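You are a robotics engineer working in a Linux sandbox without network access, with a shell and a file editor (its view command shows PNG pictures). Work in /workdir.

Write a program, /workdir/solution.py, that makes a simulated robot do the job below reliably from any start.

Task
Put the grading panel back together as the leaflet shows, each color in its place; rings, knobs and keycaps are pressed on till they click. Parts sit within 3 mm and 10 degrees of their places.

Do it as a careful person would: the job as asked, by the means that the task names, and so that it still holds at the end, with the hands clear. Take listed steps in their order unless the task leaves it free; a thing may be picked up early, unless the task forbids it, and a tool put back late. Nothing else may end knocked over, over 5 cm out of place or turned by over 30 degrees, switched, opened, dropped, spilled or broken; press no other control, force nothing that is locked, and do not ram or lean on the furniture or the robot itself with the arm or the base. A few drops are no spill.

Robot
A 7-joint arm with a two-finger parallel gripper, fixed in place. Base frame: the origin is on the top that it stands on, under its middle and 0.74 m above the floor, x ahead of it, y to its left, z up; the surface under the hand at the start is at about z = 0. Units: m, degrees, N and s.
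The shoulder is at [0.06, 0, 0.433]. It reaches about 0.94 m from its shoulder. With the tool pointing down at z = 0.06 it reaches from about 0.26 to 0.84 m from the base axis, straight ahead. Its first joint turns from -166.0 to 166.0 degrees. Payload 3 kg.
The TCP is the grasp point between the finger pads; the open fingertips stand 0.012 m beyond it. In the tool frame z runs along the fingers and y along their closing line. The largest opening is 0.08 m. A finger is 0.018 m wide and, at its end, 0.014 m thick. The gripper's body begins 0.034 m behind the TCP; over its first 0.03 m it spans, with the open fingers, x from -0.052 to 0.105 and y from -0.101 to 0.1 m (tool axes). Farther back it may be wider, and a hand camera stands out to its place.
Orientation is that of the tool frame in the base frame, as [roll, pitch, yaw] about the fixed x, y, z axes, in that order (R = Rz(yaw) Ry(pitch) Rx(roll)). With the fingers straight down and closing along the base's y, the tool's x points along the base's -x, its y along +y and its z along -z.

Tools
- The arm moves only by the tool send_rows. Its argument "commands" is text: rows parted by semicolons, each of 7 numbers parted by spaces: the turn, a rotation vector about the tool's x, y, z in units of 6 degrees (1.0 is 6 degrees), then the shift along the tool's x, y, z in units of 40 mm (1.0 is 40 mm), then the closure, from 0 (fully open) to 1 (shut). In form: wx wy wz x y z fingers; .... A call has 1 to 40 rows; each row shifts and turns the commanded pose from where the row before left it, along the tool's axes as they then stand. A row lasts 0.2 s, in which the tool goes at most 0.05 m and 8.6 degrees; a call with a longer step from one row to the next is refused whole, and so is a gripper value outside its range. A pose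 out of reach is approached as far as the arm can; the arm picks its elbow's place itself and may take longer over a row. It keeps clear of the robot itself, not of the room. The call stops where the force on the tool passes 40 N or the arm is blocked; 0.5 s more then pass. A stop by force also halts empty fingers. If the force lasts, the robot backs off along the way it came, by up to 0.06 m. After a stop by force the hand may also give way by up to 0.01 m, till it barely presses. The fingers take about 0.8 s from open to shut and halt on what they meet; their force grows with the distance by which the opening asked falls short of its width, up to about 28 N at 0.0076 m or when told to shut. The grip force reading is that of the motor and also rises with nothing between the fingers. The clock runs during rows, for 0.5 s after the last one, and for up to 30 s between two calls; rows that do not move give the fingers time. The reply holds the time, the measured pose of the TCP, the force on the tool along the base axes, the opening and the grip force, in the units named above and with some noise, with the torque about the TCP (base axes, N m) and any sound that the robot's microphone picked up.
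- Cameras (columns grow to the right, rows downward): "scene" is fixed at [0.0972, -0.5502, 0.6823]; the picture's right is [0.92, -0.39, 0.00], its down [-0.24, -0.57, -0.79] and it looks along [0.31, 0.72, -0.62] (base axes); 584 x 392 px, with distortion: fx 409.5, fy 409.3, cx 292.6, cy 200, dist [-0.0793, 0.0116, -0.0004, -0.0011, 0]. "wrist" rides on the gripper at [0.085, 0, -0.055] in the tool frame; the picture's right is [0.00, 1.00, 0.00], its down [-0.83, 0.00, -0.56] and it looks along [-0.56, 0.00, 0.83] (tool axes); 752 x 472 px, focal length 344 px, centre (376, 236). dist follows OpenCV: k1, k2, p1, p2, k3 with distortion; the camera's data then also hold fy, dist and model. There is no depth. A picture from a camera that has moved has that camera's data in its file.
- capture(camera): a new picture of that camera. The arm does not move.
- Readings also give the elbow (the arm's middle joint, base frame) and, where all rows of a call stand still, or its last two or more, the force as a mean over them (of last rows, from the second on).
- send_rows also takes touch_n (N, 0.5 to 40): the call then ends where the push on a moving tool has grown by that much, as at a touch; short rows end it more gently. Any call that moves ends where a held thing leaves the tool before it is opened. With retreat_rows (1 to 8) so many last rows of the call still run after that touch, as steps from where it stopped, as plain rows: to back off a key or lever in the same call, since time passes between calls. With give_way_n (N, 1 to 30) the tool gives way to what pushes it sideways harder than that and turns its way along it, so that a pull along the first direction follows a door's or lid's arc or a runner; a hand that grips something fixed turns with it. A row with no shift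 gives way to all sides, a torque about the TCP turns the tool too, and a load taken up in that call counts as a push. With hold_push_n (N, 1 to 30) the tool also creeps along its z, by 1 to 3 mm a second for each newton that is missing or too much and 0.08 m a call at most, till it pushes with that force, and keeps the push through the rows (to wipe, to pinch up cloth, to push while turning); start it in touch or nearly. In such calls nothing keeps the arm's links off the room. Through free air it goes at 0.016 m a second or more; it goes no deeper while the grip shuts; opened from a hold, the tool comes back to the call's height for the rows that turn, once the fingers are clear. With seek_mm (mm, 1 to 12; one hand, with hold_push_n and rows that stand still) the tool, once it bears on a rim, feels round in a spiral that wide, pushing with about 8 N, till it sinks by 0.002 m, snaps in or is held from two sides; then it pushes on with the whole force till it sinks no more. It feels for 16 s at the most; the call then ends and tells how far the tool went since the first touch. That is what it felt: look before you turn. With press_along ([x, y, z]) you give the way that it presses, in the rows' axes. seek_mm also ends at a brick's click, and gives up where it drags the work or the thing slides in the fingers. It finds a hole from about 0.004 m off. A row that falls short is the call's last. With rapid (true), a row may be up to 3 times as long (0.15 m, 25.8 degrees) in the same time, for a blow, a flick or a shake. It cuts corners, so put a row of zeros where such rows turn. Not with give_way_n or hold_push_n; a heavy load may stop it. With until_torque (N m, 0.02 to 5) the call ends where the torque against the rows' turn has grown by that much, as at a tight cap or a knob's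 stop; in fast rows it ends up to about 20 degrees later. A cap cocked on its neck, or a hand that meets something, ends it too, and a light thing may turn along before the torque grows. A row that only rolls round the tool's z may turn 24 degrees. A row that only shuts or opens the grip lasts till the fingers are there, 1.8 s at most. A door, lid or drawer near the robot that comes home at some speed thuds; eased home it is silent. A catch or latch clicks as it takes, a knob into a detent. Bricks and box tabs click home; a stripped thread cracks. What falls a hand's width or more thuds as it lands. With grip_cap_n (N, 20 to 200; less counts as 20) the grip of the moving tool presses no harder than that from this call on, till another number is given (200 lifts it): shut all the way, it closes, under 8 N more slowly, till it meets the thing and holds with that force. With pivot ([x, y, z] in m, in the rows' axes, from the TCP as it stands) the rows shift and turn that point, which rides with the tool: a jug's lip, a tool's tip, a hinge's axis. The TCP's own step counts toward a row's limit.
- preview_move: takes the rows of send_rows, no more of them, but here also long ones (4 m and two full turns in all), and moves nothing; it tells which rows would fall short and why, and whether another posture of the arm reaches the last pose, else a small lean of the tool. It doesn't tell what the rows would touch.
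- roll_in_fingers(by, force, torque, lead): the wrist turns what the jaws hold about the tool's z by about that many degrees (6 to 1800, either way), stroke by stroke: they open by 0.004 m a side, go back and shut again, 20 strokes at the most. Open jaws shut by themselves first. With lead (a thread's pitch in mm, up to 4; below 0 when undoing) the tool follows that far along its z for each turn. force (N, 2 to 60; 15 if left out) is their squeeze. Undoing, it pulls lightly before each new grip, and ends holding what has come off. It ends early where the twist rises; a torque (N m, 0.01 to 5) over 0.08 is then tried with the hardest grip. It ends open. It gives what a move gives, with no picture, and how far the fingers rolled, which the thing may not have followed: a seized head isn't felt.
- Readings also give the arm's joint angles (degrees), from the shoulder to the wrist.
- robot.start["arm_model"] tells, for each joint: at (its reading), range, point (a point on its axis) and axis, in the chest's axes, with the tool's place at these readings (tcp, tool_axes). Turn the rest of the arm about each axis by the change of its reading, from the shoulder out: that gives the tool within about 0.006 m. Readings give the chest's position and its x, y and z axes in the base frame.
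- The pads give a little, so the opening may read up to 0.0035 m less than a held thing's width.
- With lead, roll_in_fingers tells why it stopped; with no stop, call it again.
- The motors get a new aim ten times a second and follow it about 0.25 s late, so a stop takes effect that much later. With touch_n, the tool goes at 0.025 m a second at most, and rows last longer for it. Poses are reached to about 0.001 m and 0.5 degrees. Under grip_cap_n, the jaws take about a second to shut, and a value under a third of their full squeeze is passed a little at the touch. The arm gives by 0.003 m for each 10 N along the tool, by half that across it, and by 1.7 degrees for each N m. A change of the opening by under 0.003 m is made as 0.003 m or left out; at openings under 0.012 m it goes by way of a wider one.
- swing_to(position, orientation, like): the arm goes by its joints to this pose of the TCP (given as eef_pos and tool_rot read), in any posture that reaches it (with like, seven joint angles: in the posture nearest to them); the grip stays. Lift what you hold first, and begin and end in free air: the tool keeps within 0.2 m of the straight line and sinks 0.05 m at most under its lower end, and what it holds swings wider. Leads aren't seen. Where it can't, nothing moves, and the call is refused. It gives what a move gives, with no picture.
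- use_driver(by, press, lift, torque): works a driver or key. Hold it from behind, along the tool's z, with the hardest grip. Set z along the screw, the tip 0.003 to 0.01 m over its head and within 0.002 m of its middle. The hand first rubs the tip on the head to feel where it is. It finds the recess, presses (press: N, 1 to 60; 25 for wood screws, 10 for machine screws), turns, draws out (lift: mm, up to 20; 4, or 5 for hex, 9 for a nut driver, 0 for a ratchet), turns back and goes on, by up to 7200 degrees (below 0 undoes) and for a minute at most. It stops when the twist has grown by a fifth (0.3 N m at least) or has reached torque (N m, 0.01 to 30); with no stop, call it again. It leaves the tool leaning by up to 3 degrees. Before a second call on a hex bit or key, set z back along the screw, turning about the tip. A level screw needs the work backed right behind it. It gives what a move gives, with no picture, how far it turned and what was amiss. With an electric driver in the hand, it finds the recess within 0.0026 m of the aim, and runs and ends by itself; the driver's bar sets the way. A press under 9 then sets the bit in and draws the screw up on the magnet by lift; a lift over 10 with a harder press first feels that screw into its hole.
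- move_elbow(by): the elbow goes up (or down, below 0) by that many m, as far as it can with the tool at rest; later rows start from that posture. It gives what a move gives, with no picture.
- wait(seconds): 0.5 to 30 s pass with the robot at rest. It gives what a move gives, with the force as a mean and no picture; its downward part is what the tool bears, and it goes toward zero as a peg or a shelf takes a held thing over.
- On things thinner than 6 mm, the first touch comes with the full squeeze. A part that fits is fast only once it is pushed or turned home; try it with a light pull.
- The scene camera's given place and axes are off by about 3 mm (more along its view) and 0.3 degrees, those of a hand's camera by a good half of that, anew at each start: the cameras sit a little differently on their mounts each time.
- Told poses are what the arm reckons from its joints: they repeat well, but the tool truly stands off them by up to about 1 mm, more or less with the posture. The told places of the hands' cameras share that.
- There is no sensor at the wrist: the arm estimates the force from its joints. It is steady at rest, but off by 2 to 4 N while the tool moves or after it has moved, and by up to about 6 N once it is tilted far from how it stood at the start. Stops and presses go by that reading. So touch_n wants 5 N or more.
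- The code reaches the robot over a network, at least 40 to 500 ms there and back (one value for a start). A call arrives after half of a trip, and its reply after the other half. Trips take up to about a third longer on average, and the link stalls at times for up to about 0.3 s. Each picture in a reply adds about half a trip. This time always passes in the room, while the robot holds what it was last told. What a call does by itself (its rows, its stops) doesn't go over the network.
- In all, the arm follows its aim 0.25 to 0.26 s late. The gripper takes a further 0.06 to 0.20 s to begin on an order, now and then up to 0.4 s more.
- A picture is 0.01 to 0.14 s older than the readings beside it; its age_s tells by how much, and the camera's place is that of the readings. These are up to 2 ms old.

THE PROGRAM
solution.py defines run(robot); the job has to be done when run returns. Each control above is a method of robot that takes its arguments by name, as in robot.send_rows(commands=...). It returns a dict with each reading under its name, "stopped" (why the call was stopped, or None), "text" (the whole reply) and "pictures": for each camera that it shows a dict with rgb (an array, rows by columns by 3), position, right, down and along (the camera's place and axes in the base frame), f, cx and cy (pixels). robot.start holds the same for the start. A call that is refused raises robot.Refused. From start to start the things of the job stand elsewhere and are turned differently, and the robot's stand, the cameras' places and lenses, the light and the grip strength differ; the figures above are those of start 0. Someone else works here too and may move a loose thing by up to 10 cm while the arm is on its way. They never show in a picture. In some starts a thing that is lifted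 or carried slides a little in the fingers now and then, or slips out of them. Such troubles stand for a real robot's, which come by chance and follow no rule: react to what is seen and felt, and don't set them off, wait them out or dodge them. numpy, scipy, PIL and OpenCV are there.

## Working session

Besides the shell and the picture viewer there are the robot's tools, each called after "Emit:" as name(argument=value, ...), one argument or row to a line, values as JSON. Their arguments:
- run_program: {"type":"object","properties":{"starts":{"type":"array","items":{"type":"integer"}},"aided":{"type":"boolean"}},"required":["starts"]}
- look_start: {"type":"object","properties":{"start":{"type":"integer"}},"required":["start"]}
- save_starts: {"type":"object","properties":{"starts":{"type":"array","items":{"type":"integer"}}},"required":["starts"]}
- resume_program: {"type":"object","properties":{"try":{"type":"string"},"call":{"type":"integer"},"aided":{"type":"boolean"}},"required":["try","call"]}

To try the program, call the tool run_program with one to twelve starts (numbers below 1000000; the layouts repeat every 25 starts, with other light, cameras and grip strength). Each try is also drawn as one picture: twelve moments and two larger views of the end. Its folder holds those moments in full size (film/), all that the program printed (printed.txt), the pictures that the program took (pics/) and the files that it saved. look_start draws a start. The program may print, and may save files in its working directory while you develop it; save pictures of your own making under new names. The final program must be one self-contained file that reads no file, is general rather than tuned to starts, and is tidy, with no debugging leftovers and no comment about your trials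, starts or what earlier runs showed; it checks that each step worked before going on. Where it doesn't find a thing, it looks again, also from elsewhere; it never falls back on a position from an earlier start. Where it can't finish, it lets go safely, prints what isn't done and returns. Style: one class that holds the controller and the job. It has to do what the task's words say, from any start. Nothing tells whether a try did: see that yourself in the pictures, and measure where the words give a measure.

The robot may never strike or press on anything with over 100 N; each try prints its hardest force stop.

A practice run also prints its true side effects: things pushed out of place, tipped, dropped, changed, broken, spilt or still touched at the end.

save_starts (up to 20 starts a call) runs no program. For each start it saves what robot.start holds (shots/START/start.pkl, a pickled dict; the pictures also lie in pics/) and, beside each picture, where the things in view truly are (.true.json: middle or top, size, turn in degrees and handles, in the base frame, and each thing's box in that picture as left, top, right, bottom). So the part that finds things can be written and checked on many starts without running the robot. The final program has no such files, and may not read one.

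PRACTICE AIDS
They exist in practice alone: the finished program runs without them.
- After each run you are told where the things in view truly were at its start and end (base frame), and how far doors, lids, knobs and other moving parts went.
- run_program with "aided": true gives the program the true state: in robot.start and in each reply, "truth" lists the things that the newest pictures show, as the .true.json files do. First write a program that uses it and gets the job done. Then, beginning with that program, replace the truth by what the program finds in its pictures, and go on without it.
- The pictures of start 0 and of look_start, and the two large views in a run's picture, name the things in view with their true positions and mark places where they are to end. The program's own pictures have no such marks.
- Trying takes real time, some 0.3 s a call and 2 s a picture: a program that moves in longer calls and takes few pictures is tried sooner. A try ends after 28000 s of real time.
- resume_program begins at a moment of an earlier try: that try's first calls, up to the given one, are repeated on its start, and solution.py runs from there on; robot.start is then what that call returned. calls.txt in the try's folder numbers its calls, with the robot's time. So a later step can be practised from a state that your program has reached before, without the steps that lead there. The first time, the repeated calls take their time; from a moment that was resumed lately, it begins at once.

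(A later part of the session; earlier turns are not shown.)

Emit:
run_program(
  starts=[95,120,79,81,83,84,86,88,89,90,91,94],
  aided=true,
)

```text
start 95: the program ran to its end; ended at 585 s after 432 calls; force stops 0; side effects: none; picture: runs/015_start95/film.png
truly, at the start (base frame, m): grading panel middle [0.218, 0.321, 0.019], turned -165.0 degrees; black trackball middle [0.308, 0.536, 0.022], turned 90.0 degrees; grey trackball middle [0.393, 0.535, 0.022], turned 90.0 degrees; white trackball middle [0.223, 0.536, 0.022], turned 90.0 degrees; trackball ring middle [0.019, 0.614, 0.007], turned -51.0 degrees; trackball ring middle [0.309, 0.636, 0.011], turned 90.0 degrees; trackball ring middle [0.394, 0.635, 0.011], turned 90.0 degrees; red knob middle [0.288, 0.123, 0.014], turned 90.0 degrees; green knob middle [0.289, -0.017, 0.014], turned 90.0 degrees; blue knob middle [0.338, 0.054, 0.014], turned 90.0 degrees; white knob middle [0.188, 0.053, 0.014], turned 90.0 degrees; white knob middle [0.238, 0.053, 0.014], turned 90.0 degrees; white knob middle [0.388, 0.124, 0.014], turned 90.0 degrees; yellow keycap middle [0.189, -0.017, 0.012], turned -99.0 degrees; yellow keycap middle [0.338, 0.124, 0.012], turned -90.0 degrees; teal keycap middle [0.238, 0.123, 0.012], turned -81.0 degrees
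truly, at the end (base frame, m): grading panel middle [0.22, 0.334, 0.019], turned -171.0 degrees; black trackball middle [0.304, 0.395, 0.029], turned 83.0 degrees; grey trackball middle [0.213, 0.38, 0.029], turned 106.0 degrees; white trackball middle [0.122, 0.365, 0.029], turned 91.0 degrees; trackball ring middle [0.304, 0.394, 0.033], turned -110.0 degrees; trackball ring middle [0.122, 0.364, 0.034], turned 122.0 degrees; trackball ring middle [0.213, 0.379, 0.033], turned 99.0 degrees; red knob middle [0.345, 0.286, 0.038], turned 100.0 degrees; green knob middle [0.299, 0.278, 0.038], turned 130.0 degrees; blue knob middle [0.254, 0.271, 0.038], turned 130.0 degrees; white knob middle [0.209, 0.263, 0.038], turned 75.0 degrees; white knob middle [0.163, 0.256, 0.038], turned 105.0 degrees; white knob middle [0.118, 0.248, 0.038], turned 150.0 degrees; yellow keycap middle [0.338, 0.332, 0.037], turned -81.0 degrees; yellow keycap middle [0.305, 0.327, 0.037], turned -81.0 degrees; teal keycap middle [0.273, 0.321, 0.037], turned -81.0 degrees
calls 432 pics 87 real 609 s

start 120: the program ran to its end; ended at 538 s after 414 calls; force stops 0; side effects: none; picture: runs/015_start120/film.png
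truly, at the start (base frame, m): grading panel middle [0.218, 0.321, 0.019], turned -165.0 degrees; black trackball middle [0.308, 0.536, 0.022], turned 90.0 degrees; grey trackball middle [0.393, 0.535, 0.022], turned 90.0 degrees; white trackball middle [0.223, 0.536, 0.022], turned 90.0 degrees; trackball ring middle [0.309, 0.636, 0.011], turned 90.0 degrees; trackball ring middle [0.394, 0.635, 0.011], turned 90.0 degrees; red knob middle [0.288, 0.124, 0.014], turned 90.0 degrees; green knob middle [0.289, -0.016, 0.014], turned 90.0 degrees; blue knob middle [0.338, 0.054, 0.014], turned 90.0 degrees; white knob middle [0.188, 0.053, 0.014], turned 90.0 degrees; white knob middle [0.238, 0.053, 0.014], turned 90.0 degrees; white knob middle [0.388, 0.124, 0.014], turned 90.0 degrees; yellow keycap middle [0.189, -0.017, 0.012], turned -99.0 degrees; yellow keycap middle [0.338, 0.124, 0.012], turned -90.0 degrees; teal keycap middle [0.238, 0.123, 0.012], turned -81.0 degrees; teal keycap middle [0.388, 0.054, 0.012], turned -99.0 degrees
truly, at the end (base frame, m): grading panel middle [0.22, 0.332, 0.019], turned -170.0 degrees; black trackball middle [0.302, 0.394, 0.029], turned 71.0 degrees; grey trackball middle [0.212, 0.377, 0.029], turned 102.0 degrees; white trackball middle [0.121, 0.361, 0.029], turned 80.0 degrees; trackball ring middle [0.122, 0.365, 0.036], turned -60.0 degrees; trackball ring middle [0.212, 0.377, 0.033], turned 115.0 degrees; trackball ring middle [0.302, 0.393, 0.033], turned 85.0 degrees; red knob middle [0.345, 0.285, 0.038], turned 101.0 degrees; green knob middle [0.3, 0.277, 0.038], turned 130.0 degrees; blue knob middle [0.254, 0.269, 0.038], turned 130.0 degrees; white knob middle [0.209, 0.261, 0.038], turned 75.0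 degrees; white knob middle [0.164, 0.253, 0.038], turned 105.0 degrees; white knob middle [0.118, 0.245, 0.038], turned 151.0 degrees; yellow keycap middle [0.337, 0.332, 0.037], turned -79.0 degrees; yellow keycap middle [0.305, 0.326, 0.037], turned -79.0 degrees; teal keycap middle [0.272, 0.32, 0.037], turned -80.0 degrees
calls 414 pics 82 real 566 s

start 79: the program ran to its end; ended at 630 s after 386 calls; force stops 0; side effects: none; picture: runs/015_start79/film.png
truly, at the start (base frame, m): grading panel middle [0.443, -0.303, 0.019], turned -73.0 degrees; black trackball middle [0.69, -0.295, 0.022], turned 0.0 degrees; grey trackball middle [0.69, -0.38, 0.022], turned 0.0 degrees; white trackball middle [0.69, -0.21, 0.022], turned 0.0 degrees; trackball ring middle [0.784, -0.081, 0.007], turned 107.0 degrees; trackball ring middle [0.79, -0.295, 0.011], turned 0.0 degrees; trackball ring middle [0.79, -0.38, 0.011], turned 0.0 degrees; red knob middle [0.234, -0.286, 0.014], turned 3.0 degrees; green knob middle [0.094, -0.293, 0.014], turned 3.0 degrees; blue knob middle [0.166, -0.339, 0.014], turned 3.0 degrees; white knob middle [0.159, -0.189, 0.014], turned 3.0 degrees; white knob middle [0.161, -0.239, 0.014], turned 3.0 degrees; white knob middle [0.239, -0.386, 0.014], turned 3.0 degrees; yellow keycap middle [0.236, -0.336, 0.012], turned -177.0 degrees; teal keycap middle [0.231, -0.236, 0.012], turned -168.0 degrees; teal keycap middle [0.169, -0.389, 0.012], turned 174.0 degrees
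truly, at the end (base frame, m): grading panel middle [0.442, -0.302, 0.019], turned -73.0 degrees; black trackball middle [0.372, -0.228, 0.029], turned 1.0 degrees; grey trackball middle [0.398, -0.315, 0.029], turned -13.0 degrees; white trackball middle [0.424, -0.403, 0.029], turned -31.0 degrees; trackball ring middle [0.371, -0.227, 0.033], turned 76.0 degrees; trackball ring middle [0.398, -0.315, 0.033], turned -149.0 degrees; trackball ring middle [0.424, -0.403, 0.033], turned -165.0 degrees; red knob middle [0.474, -0.172, 0.038], turned 34.0 degrees; green knob middle [0.487, -0.216, 0.038], turned 68.0 degrees; blue knob middle [0.5, -0.26, 0.038], turned 48.0 degrees; white knob middle [0.54, -0.393, 0.038], turned -14.0 degrees; white knob middle [0.527, -0.349, 0.038], turned 18.0 degrees; white knob middle [0.514, -0.304, 0.038], turned 33.0 degrees; yellow keycap middle [0.438, -0.217, 0.037], turned 17.0 degrees; yellow keycap middle [0.429, -0.185, 0.037], turned -164.0 degrees; teal keycap middle [0.457, -0.28, 0.037], turned -164.0 degrees
calls 386 pics 80 real 615 s

start 81: the program ran to its end; ended at 585 s after 390 calls; force stops 1, the hardest at 40 N; side effects: none; picture: runs/015_start81/film.png
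truly, at the start (base frame, m): grading panel middle [0.244, 0.371, 0.019], turned 176.0 degrees; black trackball middle [0.283, 0.607, 0.022], turned 73.0 degrees; grey trackball middle [0.365, 0.583, 0.022], turned 73.0 degrees; white trackball middle [0.202, 0.632, 0.022], turned 73.0 degrees; trackball ring middle [0.082, 0.682, 0.007], turned -24.0 degrees; trackball ring middle [0.312, 0.703, 0.011], turned 73.0 degrees; trackball ring middle [0.394, 0.678, 0.011], turned 73.0 degrees; red knob middle [0.285, 0.168, 0.014], turned 91.0 degrees; green knob middle [0.289, 0.028, 0.014], turned 91.0 degrees; blue knob middle [0.337, 0.1, 0.014], turned 91.0 degrees; white knob middle [0.187, 0.096, 0.014], turned 91.0 degrees; white knob middle [0.237, 0.097, 0.014], turned 91.0 degrees; white knob middle [0.385, 0.171, 0.014], turned 91.0 degrees; yellow keycap middle [0.189, 0.026, 0.012], turned -98.0 degrees; yellow keycap middle [0.335, 0.17, 0.012], turned -89.0 degrees; teal keycap middle [0.235, 0.167, 0.012], turned -80.0 degrees
truly, at the end (base frame, m): grading panel middle [0.244, 0.371, 0.019], turned 176.0 degrees; black trackball middle [0.339, 0.411, 0.029], turned 58.0 degrees; grey trackball middle [0.247, 0.417, 0.029], turned 74.0 degrees; white trackball middle [0.155, 0.423, 0.029], turned 67.0 degrees; trackball ring middle [0.339, 0.411, 0.033], turned -55.0 degrees; trackball ring middle [0.155, 0.423, 0.033], turned 120.0 degrees; trackball ring middle [0.247, 0.417, 0.033], turned 73.0 degrees; red knob middle [0.354, 0.296, 0.038], turned 106.0 degrees; green knob middle [0.308, 0.299, 0.038], turned 137.0 degrees; blue knob middle [0.262, 0.302, 0.038], turned 136.0 degrees; white knob middle [0.216, 0.305, 0.038], turned 122.0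 degrees; white knob middle [0.17, 0.308, 0.038], turned 106.0 degrees; white knob middle [0.124, 0.311, 0.038], turned 107.0 degrees; yellow keycap middle [0.358, 0.343, 0.037], turned -93.0 degrees; yellow keycap middle [0.325, 0.345, 0.037], turned -94.0 degrees; teal keycap middle [0.292, 0.347, 0.037], turned 86.0 degrees
calls 390 pics 78 real 561 s

start 83: the program ran to its end; ended at 749 s after 400 calls; force stops 0; side effects: none; picture: runs/015_start83/film.png
truly, at the start (base frame, m): grading panel middle [0.227, 0.386, 0.019], turned 171.0 degrees; black trackball middle [0.293, 0.597, 0.022], turned 92.0 degrees; grey trackball middle [0.378, 0.6, 0.022], turned 92.0 degrees; white trackball middle [0.208, 0.595, 0.022], turned 92.0 degrees; trackball ring middle [0.187, 0.702, 0.011], turned 92.0 degrees; trackball ring middle [0.29, 0.697, 0.011], turned 92.0 degrees; trackball ring middle [0.375, 0.7, 0.011], turned 92.0 degrees; red knob middle [0.284, 0.135, 0.014], turned 93.0 degrees; green knob middle [0.291, -0.005, 0.014], turned 93.0 degrees; blue knob middle [0.337, 0.067, 0.014], turned 93.0 degrees; white knob middle [0.188, 0.06, 0.014], turned 93.0 degrees; white knob middle [0.238, 0.062, 0.014], turned 93.0 degrees; white knob middle [0.384, 0.14, 0.014], turned 93.0 degrees; yellow keycap middle [0.334, 0.137, 0.012], turned -87.0 degrees; teal keycap middle [0.234, 0.132, 0.012], turned -78.0 degrees; teal keycap middle [0.387, 0.07, 0.012], turned -96.0 degrees
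truly, at the end (base frame, m): grading panel middle [0.227, 0.385, 0.019], turned 171.0 degrees; black trackball middle [0.325, 0.417, 0.029], turned 76.0 degrees; grey trackball middle [0.233, 0.431, 0.029], turned 107.0 degrees; white trackball middle [0.142, 0.444, 0.029], turned 97.0 degrees; trackball ring middle [0.142, 0.444, 0.033], turned 91.0 degrees; trackball ring middle [0.233, 0.43, 0.033], turned 106.0 degrees; trackball ring middle [0.324, 0.416, 0.033], turned 92.0 degrees; red knob middle [0.33, 0.3, 0.038], turned 93.0 degrees; green knob middle [0.285, 0.307, 0.038], turned 138.0 degrees; blue knob middle [0.239, 0.314, 0.038], turned 138.0 degrees; white knob middle [0.194, 0.321, 0.038], turned 108.0 degrees; white knob middle [0.148, 0.328, 0.038], turned 123.0 degrees; white knob middle [0.103, 0.334, 0.038], turned 154.0 degrees; yellow keycap middle [0.338, 0.347, 0.037], turned -99.0 degrees; yellow keycap middle [0.305, 0.352, 0.037], turned -99.0 degrees; teal keycap middle [0.272, 0.356, 0.037], turned 81.0 degrees
calls 400 pics 78 real 619 s

start 84: the program ran to its end; ended at 602 s after 413 calls; force stops 0; side effects: none; picture: runs/015_start84/film.png
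truly, at the start (base frame, m): grading panel middle [0.22, 0.344, 0.019], turned 153.0 degrees; black trackball middle [0.295, 0.59, 0.022], turned 90.0 degrees; grey trackball middle [0.38, 0.59, 0.022], turned 90.0 degrees; white trackball middle [0.21, 0.59, 0.022], turned 90.0 degrees; trackball ring middle [0.295, 0.69, 0.011], turned 90.0 degrees; trackball ring middle [0.38, 0.69, 0.011], turned 90.0 degrees; red knob middle [0.287, 0.116, 0.014], turned 89.0 degrees; green knob middle [0.284, -0.024, 0.014], turned 89.0 degrees; blue knob middle [0.336, 0.045, 0.014], turned 89.0 degrees; white knob middle [0.186, 0.048, 0.014], turned 89.0 degrees; white knob middle [0.236, 0.047, 0.014], turned 89.0 degrees; white knob middle [0.387, 0.114, 0.014], turned 89.0 degrees; yellow keycap middle [0.184, -0.022, 0.012], turned -100.0 degrees; yellow keycap middle [0.337, 0.115, 0.012], turned -91.0 degrees; teal keycap middle [0.237, 0.117, 0.012], turned -82.0 degrees; teal keycap middle [0.386, 0.044, 0.012], turned -100.0 degrees
truly, at the end (base frame, m): grading panel middle [0.219, 0.343, 0.019], turned 153.0 degrees; black trackball middle [0.322, 0.341, 0.029], turned 75.0 degrees; grey trackball middle [0.24, 0.383, 0.029], turned 89.0 degrees; white trackball middle [0.158, 0.426, 0.029], turned 90.0 degrees; trackball ring middle [0.24, 0.384, 0.033], turned 133.0 degrees; trackball ring middle [0.322, 0.342, 0.033], turned 90.0 degrees; trackball ring middle [0.158, 0.426, 0.033], turned 119.0 degrees; red knob middle [0.29, 0.23, 0.038], turned 75.0 degrees; green knob middle [0.249, 0.251, 0.038], turned 80.0 degrees; blue knob middle [0.208, 0.272, 0.038], turned 148.0 degrees; white knob middle [0.085, 0.336, 0.038], turned 178.0 degrees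; white knob middle [0.126, 0.315, 0.038], turned 178.0 degrees; white knob middle [0.167, 0.293, 0.038], turned 178.0 degrees; yellow keycap middle [0.312, 0.271, 0.037], turned -119.0 degrees; yellow keycap middle [0.282, 0.287, 0.037], turned -117.0 degrees; teal keycap middle [0.253, 0.302, 0.037], turned 62.0 degrees
calls 413 pics 81 real 596 s

start 86: the program ran to its end; ended at 681 s after 412 calls; force stops 0; side effects: none; picture: runs/015_start86/film.png
truly, at the start (base frame, m): grading panel middle [0.265, 0.354, 0.019], turned 178.0 degrees; black trackball middle [0.26, 0.579, 0.022], turned 84.0 degrees; grey trackball middle [0.345, 0.57, 0.022], turned 84.0 degrees; white trackball middle [0.175, 0.587, 0.022], turned 84.0 degrees; trackball ring middle [0.101, 0.716, 0.007], turned -129.0 degrees; trackball ring middle [0.27, 0.678, 0.011], turned 84.0 degrees; trackball ring middle [0.354, 0.67, 0.011], turned 84.0 degrees; red knob middle [0.286, 0.115, 0.014], turned 90.0 degrees; green knob middle [0.288, -0.025, 0.014], turned 90.0 degrees; blue knob middle [0.337, 0.046, 0.014], turned 90.0 degrees; white knob middle [0.187, 0.045, 0.014], turned 90.0 degrees; white knob middle [0.237, 0.045, 0.014], turned 90.0 degrees; white knob middle [0.386, 0.116, 0.014], turned 90.0 degrees; yellow keycap middle [0.188, -0.025, 0.012], turned -99.0 degrees; yellow keycap middle [0.336, 0.116, 0.012], turned -90.0 degrees; teal keycap middle [0.236, 0.115, 0.012], turned -81.0 degrees
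truly, at the end (base frame, m): grading panel middle [0.264, 0.352, 0.019], turned 177.0 degrees; black trackball middle [0.359, 0.394, 0.029], turned 69.0 degrees; grey trackball middle [0.267, 0.398, 0.029], turned 84.0 degrees; white trackball middle [0.175, 0.403, 0.029], turned 84.0 degrees; trackball ring middle [0.266, 0.398, 0.033], turned -167.0 degrees; trackball ring middle [0.175, 0.403, 0.033], turned 116.0 degrees; trackball ring middle [0.358, 0.394, 0.033], turned 88.0 degrees; red knob middle [0.376, 0.278, 0.038], turned 105.0 degrees; green knob middle [0.33, 0.281, 0.038], turned 135.0 degrees; blue knob middle [0.284, 0.283, 0.038], turned 120.0 degrees; white knob middle [0.238, 0.285, 0.038], turned 120.0 degrees; white knob middle [0.192, 0.288, 0.038], turned 121.0 degrees; white knob middle [0.146, 0.29, 0.038], turned -75.0 degrees; yellow keycap middle [0.378, 0.325, 0.037], turned -92.0 degrees; yellow keycap middle [0.345, 0.327, 0.037], turned -93.0 degrees; teal keycap middle [0.313, 0.329, 0.037], turned 87.0 degrees
calls 412 pics 82 real 599 s

start 88: the program ran to its end; ended at 554 s after 408 calls; force stops 0; side effects: none; picture: runs/015_start88/film.png
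truly, at the start (base frame, m): grading panel middle [0.378, -0.321, 0.019], turned 76.0 degrees; black trackball middle [0.593, -0.298, 0.022], turned -3.0 degrees; grey trackball middle [0.589, -0.383, 0.022], turned -3.0 degrees; white trackball middle [0.597, -0.213, 0.022], turned -3.0 degrees; trackball ring middle [0.719, -0.015, 0.007], turned 75.0 degrees; trackball ring middle [0.693, -0.303, 0.011], turned -3.0 degrees; trackball ring middle [0.689, -0.388, 0.011], turned -3.0 degrees; red knob middle [0.175, -0.295, 0.014], turned 0.0 degrees; green knob middle [0.035, -0.295, 0.014], turned 0.0 degrees; blue knob middle [0.105, -0.345, 0.014], turned 0.0 degrees; white knob middle [0.105, -0.195, 0.014], turned 0.0 degrees; white knob middle [0.105, -0.245, 0.014], turned 0.0 degrees; white knob middle [0.175, -0.395, 0.014], turned 0.0 degrees; yellow keycap middle [0.035, -0.195, 0.012], turned 171.0 degrees; yellow keycap middle [0.175, -0.345, 0.012], turned 180.0 degrees; teal keycap middle [0.175, -0.245, 0.012], turned -171.0 degrees
truly, at the end (base frame, m): grading panel middle [0.376, -0.32, 0.019], turned 76.0 degrees; black trackball middle [0.398, -0.42, 0.029], turned -17.0 degrees; grey trackball middle [0.42, -0.33, 0.029], turned -22.0 degrees; white trackball middle [0.442, -0.241, 0.029], turned -15.0 degrees; trackball ring middle [0.442, -0.241, 0.033], turned 45.0 degrees; trackball ring middle [0.42, -0.33, 0.033], turned -1.0 degrees; trackball ring middle [0.399, -0.42, 0.033], turned -18.0 degrees; red knob middle [0.282, -0.415, 0.038], turned 15.0 degrees; green knob middle [0.293, -0.371, 0.038], turned 30.0 degrees; blue knob middle [0.304, -0.326, 0.038], turned 30.0 degrees; white knob middle [0.315, -0.281, 0.038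], turned -15.0 degrees; white knob middle [0.326, -0.236, 0.038], turned 15.0 degrees; white knob middle [0.337, -0.192, 0.038], turned 45.0 degrees; yellow keycap middle [0.328, -0.427, 0.037], turned 166.0 degrees; yellow keycap middle [0.336, -0.395, 0.037], turned 167.0 degrees; teal keycap middle [0.343, -0.363, 0.037], turned 166.0 degrees
calls 408 pics 93 real 555 s

start 89: the program ran to its end; ended at 1561 s after 927 calls; force stops 0; side effects: none; picture: runs/015_start89/film.png
truly, at the start (base frame, m): grading panel middle [0.294, 0.406, 0.019], turned 159.0 degrees; black trackball middle [0.295, 0.64, 0.022], turned 90.0 degrees; grey trackball middle [0.38, 0.64, 0.022], turned 90.0 degrees; white trackball middle [0.21, 0.64, 0.022], turned 90.0 degrees; trackball ring middle [0.097, 0.694, 0.007], turned -20.0 degrees; trackball ring middle [0.295, 0.74, 0.011], turned 90.0 degrees; trackball ring middle [0.38, 0.74, 0.011], turned 90.0 degrees; red knob middle [0.292, 0.194, 0.014], turned 88.0 degrees; green knob middle [0.286, 0.054, 0.014], turned 88.0 degrees; blue knob middle [0.339, 0.122, 0.014], turned 88.0 degrees; white knob middle [0.189, 0.128, 0.014], turned 88.0 degrees; white knob middle [0.239, 0.126, 0.014], turned 88.0 degrees; white knob middle [0.392, 0.19, 0.014], turned 88.0 degrees; yellow keycap middle [0.186, 0.058, 0.012], turned -101.0 degrees; yellow keycap middle [0.342, 0.192, 0.012], turned -92.0 degrees; teal keycap middle [0.242, 0.196, 0.012], turned -83.0 degrees
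truly, at the end (base frame, m): grading panel middle [0.293, 0.403, 0.019], turned 159.0 degrees; black trackball middle [0.395, 0.413, 0.029], turned 58.0 degrees; grey trackball middle [0.31, 0.447, 0.029], turned 90.0 degrees; white trackball middle [0.223, 0.479, 0.029], turned 92.0 degrees; trackball ring middle [0.159, 0.64, 0.017], turned -7.0 degrees; trackball ring middle [0.223, 0.479, 0.033], turned -15.0 degrees; trackball ring middle [0.309, 0.446, 0.033], turned -73.0 degrees; red knob middle [0.376, 0.299, 0.038], turned 73.0 degrees; green knob middle [0.333, 0.315, 0.038], turned 103.0 degrees; blue knob middle [0.29, 0.332, 0.038], turned 119.0 degrees; white knob middle [0.247, 0.348, 0.038], turned 87.0 degrees; white knob middle [0.161, 0.381, 0.038], turned 148.0 degrees; white knob middle [0.204, 0.365, 0.038], turned 133.0 degrees; yellow keycap middle [0.393, 0.342, 0.037], turned -111.0 degrees; yellow keycap middle [0.362, 0.354, 0.037], turned -111.0 degrees; teal keycap middle [0.331, 0.366, 0.037], turned 70.0 degrees
Not done: a silver ring is not on its seat.
calls 927 pics 340 real 1372 s

start 90: the program ran to its end; ended at 756 s after 412 calls; force stops 0; side effects: none; picture: runs/015_start90/film.png
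truly, at the start (base frame, m): grading panel middle [0.262, 0.348, 0.019], turned 160.0 degrees; black trackball middle [0.263, 0.563, 0.022], turned 90.0 degrees; grey trackball middle [0.348, 0.563, 0.022], turned 90.0 degrees; white trackball middle [0.178, 0.562, 0.022], turned 90.0 degrees; trackball ring middle [0.177, 0.662, 0.011], turned 90.0 degrees; trackball ring middle [0.262, 0.663, 0.011], turned 90.0 degrees; trackball ring middle [0.347, 0.663, 0.011], turned 90.0 degrees; red knob middle [0.295, 0.125, 0.014], turned 90.0 degrees; green knob middle [0.295, -0.015, 0.014], turned 90.0 degrees; blue knob middle [0.345, 0.055, 0.014], turned 90.0 degrees; white knob middle [0.195, 0.055, 0.014], turned 90.0 degrees; white knob middle [0.245, 0.055, 0.014], turned 90.0 degrees; white knob middle [0.395, 0.125, 0.014], turned 90.0 degrees; yellow keycap middle [0.195, -0.015, 0.012], turned -99.0 degrees; yellow keycap middle [0.345, 0.125, 0.012], turned -90.0 degrees; teal keycap middle [0.245, 0.125, 0.012], turned -81.0 degrees
truly, at the end (base frame, m): grading panel middle [0.26, 0.346, 0.019], turned 160.0 degrees; black trackball middle [0.363, 0.358, 0.029], turned 62.0 degrees; grey trackball middle [0.276, 0.389, 0.029], turned 90.0 degrees; white trackball middle [0.19, 0.42, 0.029], turned 87.0 degrees; trackball ring middle [0.19, 0.42, 0.033], turned 120.0 degrees; trackball ring middle [0.276, 0.389, 0.033], turned 89.0 degrees; trackball ring middle [0.362, 0.357, 0.033], turned 75.0 degrees; red knob middle [0.345, 0.242, 0.038], turned 90.0 degrees; green knob middle [0.302, 0.258, 0.038], turned 121.0 degrees; blue knob middle [0.258, 0.274, 0.038], turned 134.0 degrees; white knob middle [0.215, 0.29, 0.038], turned 105.0 degrees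; white knob middle [0.129, 0.321, 0.038], turned -179.0 degrees; white knob middle [0.172, 0.306, 0.038], turned 180.0 degrees; yellow keycap middle [0.361, 0.286, 0.037], turned -109.0 degrees; yellow keycap middle [0.33, 0.298, 0.037], turned -111.0 degrees; teal keycap middle [0.299, 0.309, 0.037], turned 70.0 degrees
calls 412 pics 81 real 665 s

start 91: the program ran to its end; ended at 505 s after 367 calls; force stops 0; side effects: none; picture: runs/015_start91/film.png
truly, at the start (base frame, m): grading panel middle [0.468, 0.16, 0.019], turned -35.0 degrees; black trackball middle [0.681, 0.283, 0.022], turned 42.0 degrees; grey trackball middle [0.738, 0.22, 0.022], turned 42.0 degrees; white trackball middle [0.624, 0.346, 0.022], turned 42.0 degrees; trackball ring middle [0.698, 0.413, 0.011], turned 42.0 degrees; trackball ring middle [0.755, 0.35, 0.011], turned 42.0 degrees; trackball ring middle [0.812, 0.287, 0.011], turned 42.0 degrees; red knob middle [0.395, -0.034, 0.014], turned 43.0 degrees; green knob middle [0.292, -0.129, 0.014], turned 43.0 degrees; blue knob middle [0.377, -0.118, 0.014], turned 43.0 degrees; white knob middle [0.275, -0.008, 0.014], turned 43.0 degrees; white knob middle [0.309, -0.045, 0.014], turned 43.0 degrees; white knob middle [0.463, -0.107, 0.014], turned 43.0 degrees; yellow keycap middle [0.224, -0.055, 0.012], turned -146.0 degrees; yellow keycap middle [0.429, -0.071, 0.012], turned -137.0 degrees; teal keycap middle [0.361, 0.003, 0.012], turned -128.0 degrees
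truly, at the end (base frame, m): grading panel middle [0.467, 0.16, 0.019], turned -35.0 degrees; black trackball middle [0.365, 0.176, 0.029], turned 43.0 degrees; grey trackball middle [0.441, 0.122, 0.029], turned 39.0 degrees; white trackball middle [0.516, 0.069, 0.029], turned 27.0 degrees; trackball ring middle [0.365, 0.175, 0.033], turned 74.0 degrees; trackball ring middle [0.441, 0.123, 0.033], turned -79.0 degrees; trackball ring middle [0.516, 0.07, 0.033], turned -108.0 degrees; red knob middle [0.412, 0.282, 0.038], turned 87.0 degrees; green knob middle [0.449, 0.256, 0.038], turned 87.0 degrees; blue knob middle [0.487, 0.229, 0.038], turned 74.0 degrees; white knob middle [0.6, 0.15, 0.038], turned 58.0 degrees; white knob middle [0.562, 0.176, 0.038], turned 73.0 degrees; white knob middle [0.525, 0.203, 0.038], turned 75.0 degrees; yellow keycap middle [0.411, 0.225, 0.037], turned -35.0 degrees; yellow keycap middle [0.384, 0.244, 0.037], turned -126.0 degrees; teal keycap middle [0.465, 0.187, 0.037], turned -125.0 degrees
calls 367 pics 73 real 501 s

start 94: the program ran to its end; ended at 603 s after 409 calls; force stops 1, the hardest at 40 N; side effects: none; picture: runs/015_start94/film.png
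truly, at the start (base frame, m): grading panel middle [0.24, 0.315, 0.019], turned 7.0 degrees; black trackball middle [0.292, 0.558, 0.022], turned 78.0 degrees; grey trackball middle [0.376, 0.54, 0.022], turned 78.0 degrees; white trackball middle [0.209, 0.575, 0.022], turned 78.0 degrees; trackball ring middle [0.216, 0.711, 0.011], turned 122.0 degrees; trackball ring middle [0.313, 0.655, 0.011], turned 78.0 degrees; trackball ring middle [0.396, 0.638, 0.011], turned 78.0 degrees; red knob middle [0.293, 0.122, 0.014], turned 87.0 degrees; green knob middle [0.287, -0.018, 0.014], turned 87.0 degrees; blue knob middle [0.34, 0.05, 0.014], turned 87.0 degrees; white knob middle [0.19, 0.057, 0.014], turned 87.0 degrees; white knob middle [0.24, 0.055, 0.014], turned 87.0 degrees; white knob middle [0.393, 0.118, 0.014], turned 87.0 degrees; yellow keycap middle [0.187, -0.013, 0.012], turned -102.0 degrees; yellow keycap middle [0.343, 0.12, 0.012], turned -93.0 degrees; teal keycap middle [0.244, 0.125, 0.012], turned -84.0 degrees
truly, at the end (base frame, m): grading panel middle [0.239, 0.314, 0.019], turned 7.0 degrees; black trackball middle [0.153, 0.258, 0.029], turned 118.0 degrees; grey trackball middle [0.245, 0.269, 0.029], turned 80.0 degrees; white trackball middle [0.336, 0.28, 0.029], turned 48.0 degrees; trackball ring middle [0.336, 0.28, 0.033], turned 91.0 degrees; trackball ring middle [0.153, 0.257, 0.033], turned 120.0 degrees; trackball ring middle [0.244, 0.269, 0.033], turned 75.0 degrees; red knob middle [0.116, 0.368, 0.038], turned 134.0 degrees; green knob middle [0.162, 0.373, 0.038], turned 147.0 degrees; blue knob middle [0.208, 0.379, 0.038], turned 117.0 degrees; white knob middle [0.345, 0.396, 0.038], turned 116.0 degrees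; white knob middle [0.299, 0.39, 0.038], turned 132.0 degrees; white knob middle [0.253, 0.385, 0.038], turned 118.0 degrees; yellow keycap middle [0.154, 0.325, 0.037], turned -83.0 degrees; yellow keycap middle [0.121, 0.321, 0.037], turned 7.0 degrees; teal keycap middle [0.22, 0.333, 0.037], turned -84.0 degrees
calls 409 pics 82 real 580 s
```

```bash
cd /workdir; ls; wc -l src/*; cat src/a_head.py src/b_init.py
```

```text
dev
pics
runs
shots
solution.py
src
src_v1
src_v2
start0
  226 src/a_head.py
  120 src/b_init.py
  451 src/c_see.py
  115 src/d_search.py
  107 src/e_plan.py
  269 src/f_job.py
 1288 total
"""Reassembles the grading panel in the order of its leaflet.

The hand camera finds the panel by its print and calibrates itself on it. Each part is
then found by its outline and colour, gripped (with a leaning hand where the arm's own
stand or its reach demand that), set on its seat and pressed till it clicks.
Lengths are in m, angles in degrees, forces in N.
"""
from contextlib import suppress
from types import SimpleNamespace as Record

import cv2
import numpy as np
from scipy.optimize import least_squares
from scipy.spatial.transform import Rotation

UP = np.array([0.0, 0.0, 1.0])
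NONE = np.zeros(3)

# The parts. profile: (half width, height over the foot) from the foot up; faces: the same
# for the edges of a pale top; tips: how far over the foot the fingertips grip; seated:
# height of the foot on the panel; entry: how far over that the part meets its post;
# presses: the pushes to try in turn, as (force, mm to feel round for the post).
KINDS = {
    "ball": Record(width=0.034, height=0.034, tips=0.0125, seated=0.012, entry=0.018, profile=None),
    "ring": Record(width=0.058, height=0.014, tips=0.005, seated=0.0265, entry=0.005,
                   profile=[(0.029, 0.0), (0.029, 0.0125), (0.0275, 0.014)],
                   faces=[(0.0292, 0.0124), (0.0159, 0.011)], presses=[(22, 0), (28, 0), (28, 4)]),
    "knob": Record(width=0.018, height=0.019, tips=0.005, seated=0.029, entry=0.009,
                   profile=[(0.009, 0.0), (0.009, 0.0182), (0.0082, 0.019)],
                   faces=[(0.0089, 0.0187)], presses=[(20, 4), (27, 0)]),
    "keycap": Record(width=0.019, height=0.015, tips=0.003, seated=0.0295, entry=0.005,
                     profile=[(0.0094, 0.0), (0.0094, 0.010), (0.0079, 0.015)], presses=[(20, 4), (27, 0)]),
}
HUES = {"knob": {"red": 0, "green": 112, "blue": 226},
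        "keycap": {"orange": 23, "yellow": 50, "teal": 172, "purple": 278}}
PAINT = {"black": (45, 45, 48), "grey": (115, 115, 120), "white": (205, 200, 195),
         "silver": (170, 170, 170), "red": (165, 45, 40), "green": (60, 125, 50),
         "blue": (45, 65, 150), "yellow": (185, 155, 45), "teal": (45, 135, 125),
         "orange": (185, 90, 40), "purple": (105, 55, 135), "panel": (65, 65, 68)}

# The panel in its own frame: u along the rows, v from the trackballs toward the knobs.
PANEL_HALF = np.array([0.145, 0.090])
PANEL_TOP = 0.026
TRAY_FLOOR = 0.004
KNOBS = ["red", "green", "blue", "white", "white", "white"]
KEYS = ["yellow", "yellow", "teal", "teal", "orange", "orange", "purple", "purple"]
WELL_UV = [(0.092 * (i - 1), -0.047) for i in range(3)]
KNOB_UV = [(0.0459 * (i - 2.5), 0.06705) for i in range(6)]
KEY_UV = [(0.03296 * (i - 3.5), 0.0201) for i in range(8)]
# The leaflet's steps, each a list of (kind, colour, place).
LEAFLET = [
    [("ball", colour, uv) for colour, uv in zip(["black", "grey", "white"], WELL_UV)],
    [("ring", "silver", uv) for uv in WELL_UV],
    [("knob", KNOBS[i], KNOB_UV[i]) for i in range(0, 3)],
    [("knob", KNOBS[i], KNOB_UV[i]) for i in range(3, 6)],
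    [("keycap", KEYS[i], KEY_UV[i]) for i in range(0, 4)],
    [("keycap", KEYS[i], KEY_UV[i]) for i in range(4, 8)],
]
# The marks printed on the panel, as (form, colour, place).
MARKS = ([("circle", colour, uv) for colour, uv in zip(KNOBS, KNOB_UV)]
         + [("bar", colour, (u, 0.00715)) for colour, (u, _) in zip(KEYS, KEY_UV)]
         + [(form, "white", (0.0919 * i - 0.1101, -0.0822))
            for i, form in enumerate(["loop", "loop", "dot"])])
# What stands on a bare seat, as (half width, top).
POSTS = {"ball": (0.021, 0.030), "knob": (0.0035, 0.038), "keycap": (0.0045, 0.034)}

# The robot: its shoulder, the radius of its trunk, the plate that it stands on, and boxes
# round the hand in the tool frame, each as its lowest and highest corner.
SHOULDER = np.array([0.06, 0.0, 0.433])
TRUNK = 0.10
PLATE = ((-0.2, -0.132, 0.07), (0.149, 0.218, 0.10))
HAND = [((-0.019, -0.094, -0.050), (0.019, 0.094, -0.034)),
        ((-0.020, -0.101, -0.100), (0.020, 0.101, -0.050)),
        ((-0.052, -0.022, -0.100), (-0.020, 0.022, -0.047)),
        ((0.077, -0.012, -0.096), (0.093, 0.012, -0.054)),
        ((0.068, -0.018, -0.089), (0.102, 0.018, -0.061))]
# One finger, with y counted outward from its pad.
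FINGER = [((-0.009, 0.0, -0.006), (0.009, 0.014, 0.012)),
          ((-0.010, 0.006, -0.020), (0.010, 0.021, -0.006)),
          ((-0.0105, 0.010, -0.036), (0.0105, 0.027, -0.020))]
FULL_OPENING = 0.08
CAMERA_PITCH = 34.3
SWELL = 0.3
CARRY_HEIGHT = 0.09
SURVEY_HEIGHT = 0.33
LEANS = (0, 12, -12, 20, -20, 28, 36, 44, 48, 52)
# The room between a pad and a part, before taking it and after letting it go.
PICK_GAP = 0.007
RELEASE_GAP = 0.003
# How far the hand backs off a part to look at it, and how far the panel may be drawn out.
HOVER = 0.06
PANEL_SHIFT = 0.04


def turn(axis, degrees):
    return Rotation.from_rotvec(np.radians(degrees) * np.asarray(axis, float)).as_matrix()


def unit(vectors):
    return vectors / (np.linalg.norm(vectors, axis=-1, keepdims=True) + 1e-12)


def wrap(angle, period=360.0):
    return (angle + period / 2) % period - period / 2


def heading(degrees):
    return np.array([np.cos(np.radians(degrees)), np.sin(np.radians(degrees)), 0.0])


def polar(point):
    """Distance and bearing of a point from the shoulder axis."""
    x, y = np.asarray(point)[:2] - SHOULDER[:2]
    return np.hypot(x, y), np.degrees(np.arctan2(y, x))


def tool_pose(position, yaw, lean=0.0):
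    """A pose with the camera's side facing yaw and the fingers leaning toward that side.

    twist is the yaw against the arm's bearing. Both are counted as the last joint winds,
    so that no turn from one yaw to another leads through that joint's stop.
    """
    axes = turn(UP, yaw) @ np.diag([1.0, -1.0, -1.0]) @ turn((0, 1, 0), lean)
    bearing = polar(position - 0.2 * axes[:, 2])[1]
    twist = (yaw - bearing - 45) % 360 + 45
    return Record(position=np.array(position, float), yaw=bearing + twist, lean=lean, axes=axes, twist=twist)


def shifted(pose, by):
    return tool_pose(pose.position + by, pose.yaw, pose.lean)


def backed(pose, distance):
    return shifted(pose, -distance * pose.axes[:, 2])


def between(start, goal, share):
    return tool_pose(*(getattr(start, key) * (1 - share) + getattr(goal, key) * share
                       for key in ("position", "yaw", "lean")))


def in_open(pose, height=None):
    """The pose moved to a distance from the robot at which the hand can turn freely."""
    distance, bearing = polar(pose.position)
    height = pose.position[2] if height is None else height
    wanted = np.clip(distance, 0.30 if height < 0.13 else 0.34, 0.70)
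    return shifted(pose, (wanted - distance) * heading(bearing) + (height - pose.position[2]) * UP)


def wrist_line(pose):
    """The line from the shoulder to the wrist: its least length, and its angle to the fingers."""
    x, y, z = pose.axes.T @ (backed(pose, 0.21).position - SHOULDER)
    across = np.hypot(x, y) - 0.088
    return np.hypot(across, z), np.degrees(np.arctan2(across, z))


def cramp(pose):
    """How near a grip is to folding the elbow or bending the wrist to its stop; 4 is too near."""
    return max(0.0, (0.235 - wrist_line(backed(pose, HOVER))[0]) / 0.008, (43 - wrist_line(pose)[1]) / 1.5)


def as_text(rows):
    return "; ".join(" ".join(f"{value:.5f}" for value in row) for row in rows)


def camera_axes(picture):
    return Rotation.from_matrix(np.stack([picture[key] for key in ("right", "down", "along")], 1)).as_matrix()


def box_points(box, spacing=1.0):
    """Points on the surface of a box."""
    ticks = [np.linspace(a, b, 2 + int((b - a) / spacing)) for a, b in zip(*box)]
    points = np.stack(np.meshgrid(*ticks), -1).reshape(-1, 3)
    return points[(np.isclose(points, box[0]) | np.isclose(points, box[1])).any(1)]


def off_plate(points):
    """How near the nearest of the points comes to the robot's plate."""
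    return np.maximum(PLATE[0] - points, points - PLATE[1]).max(1).min()


def finger_points(opening, side, spacing=1.0):
    points = np.vstack([box_points(box, spacing) for box in FINGER])
    return (points + (0, opening / 2, 0)) * (1, side, 1)


def rim(half, z, square=False, count=32):
    """A level circle or square round the z axis."""
    angles = np.arange(count) * 2 * np.pi / count
    xy = np.stack([np.cos(angles), np.sin(angles)], 1)
    if square:
        xy /= np.abs(xy).max(1, keepdims=True)
    return np.c_[half * xy, np.full(count, z)]


def project(view, points):
    """Pixel indices of points in the base frame."""
    local = (points - view.origin) @ view.axes
    return view.centre + view.focal * local[..., :2] / np.maximum(local[..., 2:], 1e-3)


def on_level(view, pixels, z):
    """Where the rays through these pixels meet the height z."""
    flat = (np.asarray(pixels, float) - view.centre) / view.focal
    rays = np.concatenate([flat, np.ones_like(flat[..., :1])], -1) @ view.axes.T
    return view.origin + rays * (z - view.origin[2]) / np.minimum(rays[..., 2:], -1e-3)


def sample(image, pixels):
    """Values of an image at a 2-D array of pixels; zero outside of it."""
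    return cv2.remap(image, np.clip(pixels, -1e4, 1e4).astype(np.float32), None, cv2.INTER_LINEAR)


def vertex(before, middle, after):
    """Offset of the peak of a parabola through three samples."""
    return np.clip(0.5 * (before - after) / np.minimum(before - 2 * middle + after, -1e-9), -1, 1)


def opponents(rgb):
    """Brightness and two colour axes."""
    return np.float32(rgb) @ np.float32([[1 / 3, 1 / 3, 1 / 3], [0.9, -0.9, 0], [0.45, 0.45, -0.9]]).T


def tones(rgb):
    return opponents(np.log(np.float32(rgb) + 25))


class PanelJob:
    """The controller, what it knows of the table, and the steps of the job."""

    def __init__(self, robot):
        self.robot = robot
        self.state = robot.start
        self.aim = self.measured()
        self.closure = 0.0
        self.clicked = False
        camera = robot.start["pictures"]["wrist"]
        self.mount_axes = self.aim.axes.T @ camera_axes(camera)
        self.mount_place = self.aim.axes.T @ (camera["position"] - self.aim.position)
        self.mount_error = np.zeros(6)
        self.panel = None
        self.steps = [[Record(kind=kind, colour=colour, uv=uv, done=False) for kind, colour, uv in step]
                      for step in LEAFLET]
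        self.seats = [seat for step in self.steps for seat in step]
        self.parts = []
        self.free_spots = []
        self.held = None
        self.last_place = self.aim.position
        self.scans = 0
        self.panel_shifted = False

    # ---------------------------------------------------------------- the arm

    def measured(self):
        """The pose of the tool as the arm reads it."""
        axes = Rotation.from_euler("xyz", self.state["tool_rot"], degrees=True).as_matrix()
        pose = tool_pose(self.state["eef_pos"], np.degrees(np.arctan2(axes[0, 1], -axes[1, 1])),
                         np.degrees(np.arcsin(axes[2, 0])))
        pose.axes = axes
        return pose

    def rows(self, poses, stride, swing):
        """Rows from the commanded pose through these poses, in steps of at most stride and swing."""
        rows, last = [], self.aim
        for start, goal in zip([self.aim] + poses, poses):
            count = int(np.ceil(max(np.linalg.norm(goal.position - start.position) / stride,
                                    np.hypot(goal.yaw - start.yaw, goal.lean - start.lean) / swing) - 1e-6))
            for index in range(count):
                pose = between(start, goal, (index + 1) / count)
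                spin = Rotation.from_matrix(last.axes.T @ pose.axes).as_rotvec(degrees=True)
                shift = last.axes.T @ (pose.position - last.position)
                rows.append([*spin / 6, *shift / 0.04, self.closure])
                last = pose
        return rows

    def still(self, count=1):
        return [[0, 0, 0, 0, 0, 0, self.closure]] * count

    def send(self, rows, **options):
        """Sends rows, listens for a click and checks that a held part is still there."""
        for first in range(0, len(rows), 40):
            self.state = self.robot.send_rows(commands=as_text(rows[first:first + 40]), **options)
            self.clicked |= any(sound in str(self.state.get("heard")) for sound in ("snap", "click"))
            if self.held and self.state["opening"] < 0.6 * KINDS[self.held.kind].width:
                self.aim = self.measured()
                self.held, self.last_place = None, self.aim.position
                raise RuntimeError("the part slipped out of the fingers")
            if self.state["stopped"]:
                break

    def move(self, *poses, stride=0.045, **options):
        """Moves through the poses; true if the last one was reached without a stop."""
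        self.send(self.rows(list(poses), stride, 7.5) + self.still(), **options)
        now, goal = self.measured(), poses[-1]
        miss = np.linalg.norm(now.position - goal.position)
        askew = np.degrees(Rotation.from_matrix(now.axes.T @ goal.axes).magnitude())
        self.aim = now if self.state["stopped"] or miss > 0.0015 or askew > 0.7 else goal
        return not self.state["stopped"] and miss < 0.01 and askew < 4

    def go(self, *poses, **options):
        """Moves through free air."""
        if not self.move(*poses, **options):
            raise RuntimeError(self.state["stopped"] or "a pose was out of reach")

    def settle(self, pose):
        """Takes out what the tool stands off a pose that it has gone to."""
        now = self.measured()
        if np.linalg.norm((now.position - pose.position)[:2]) > 0.0005:
            self.aim = now
            self.go(pose)

    def set_opening(self, opening):
        self.closure = float(np.clip(1 - opening / FULL_OPENING, 0, 1))
        self.send(self.still())

    def in_reach(self, poses):
        """Whether the arm can go through these poses from where it is."""
        try:
            reply = self.robot.preview_move(commands=as_text(self.rows(poses, 0.3, 45) + self.still()))
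        except self.robot.Refused:
            return False
        return "fall short" not in reply["text"]

    def route(self, goal):
        """A way to a pose that keeps above the parts and off the robot's stand."""
        height = max(self.aim.position[2], goal.position[2], CARRY_HEIGHT)
        start, end = (in_open(pose, height) for pose in (self.aim, goal))
        across = [in_open(between(start, end, share), height) for share in (0.25, 0.5, 0.75)]
        return [in_open(self.aim), start, *across, end, in_open(goal), goal]

    def travel(self, goal):
        self.go(*self.route(goal))

    def swing(self, goal):
        """Rises and goes to a high pose by the joints, which brings the elbow back to the top."""
        if self.aim.position[2] < SURVEY_HEIGHT - 0.03:
            self.move(*self.route(self.lookout(self.aim.position, self.aim.twist)))
        try:
            self.state = self.robot.swing_to(
                position=goal.position.tolist(),
                orientation=Rotation.from_matrix(goal.axes).as_euler("xyz", degrees=True).tolist(),
                like=[float(goal.yaw - goal.twist), 0.0, 0.0, 140.0, 0.0, 60.0, float(180 - goal.twist)])
            self.aim = self.measured()
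        except self.robot.Refused:
            self.move(*self.route(goal))
```

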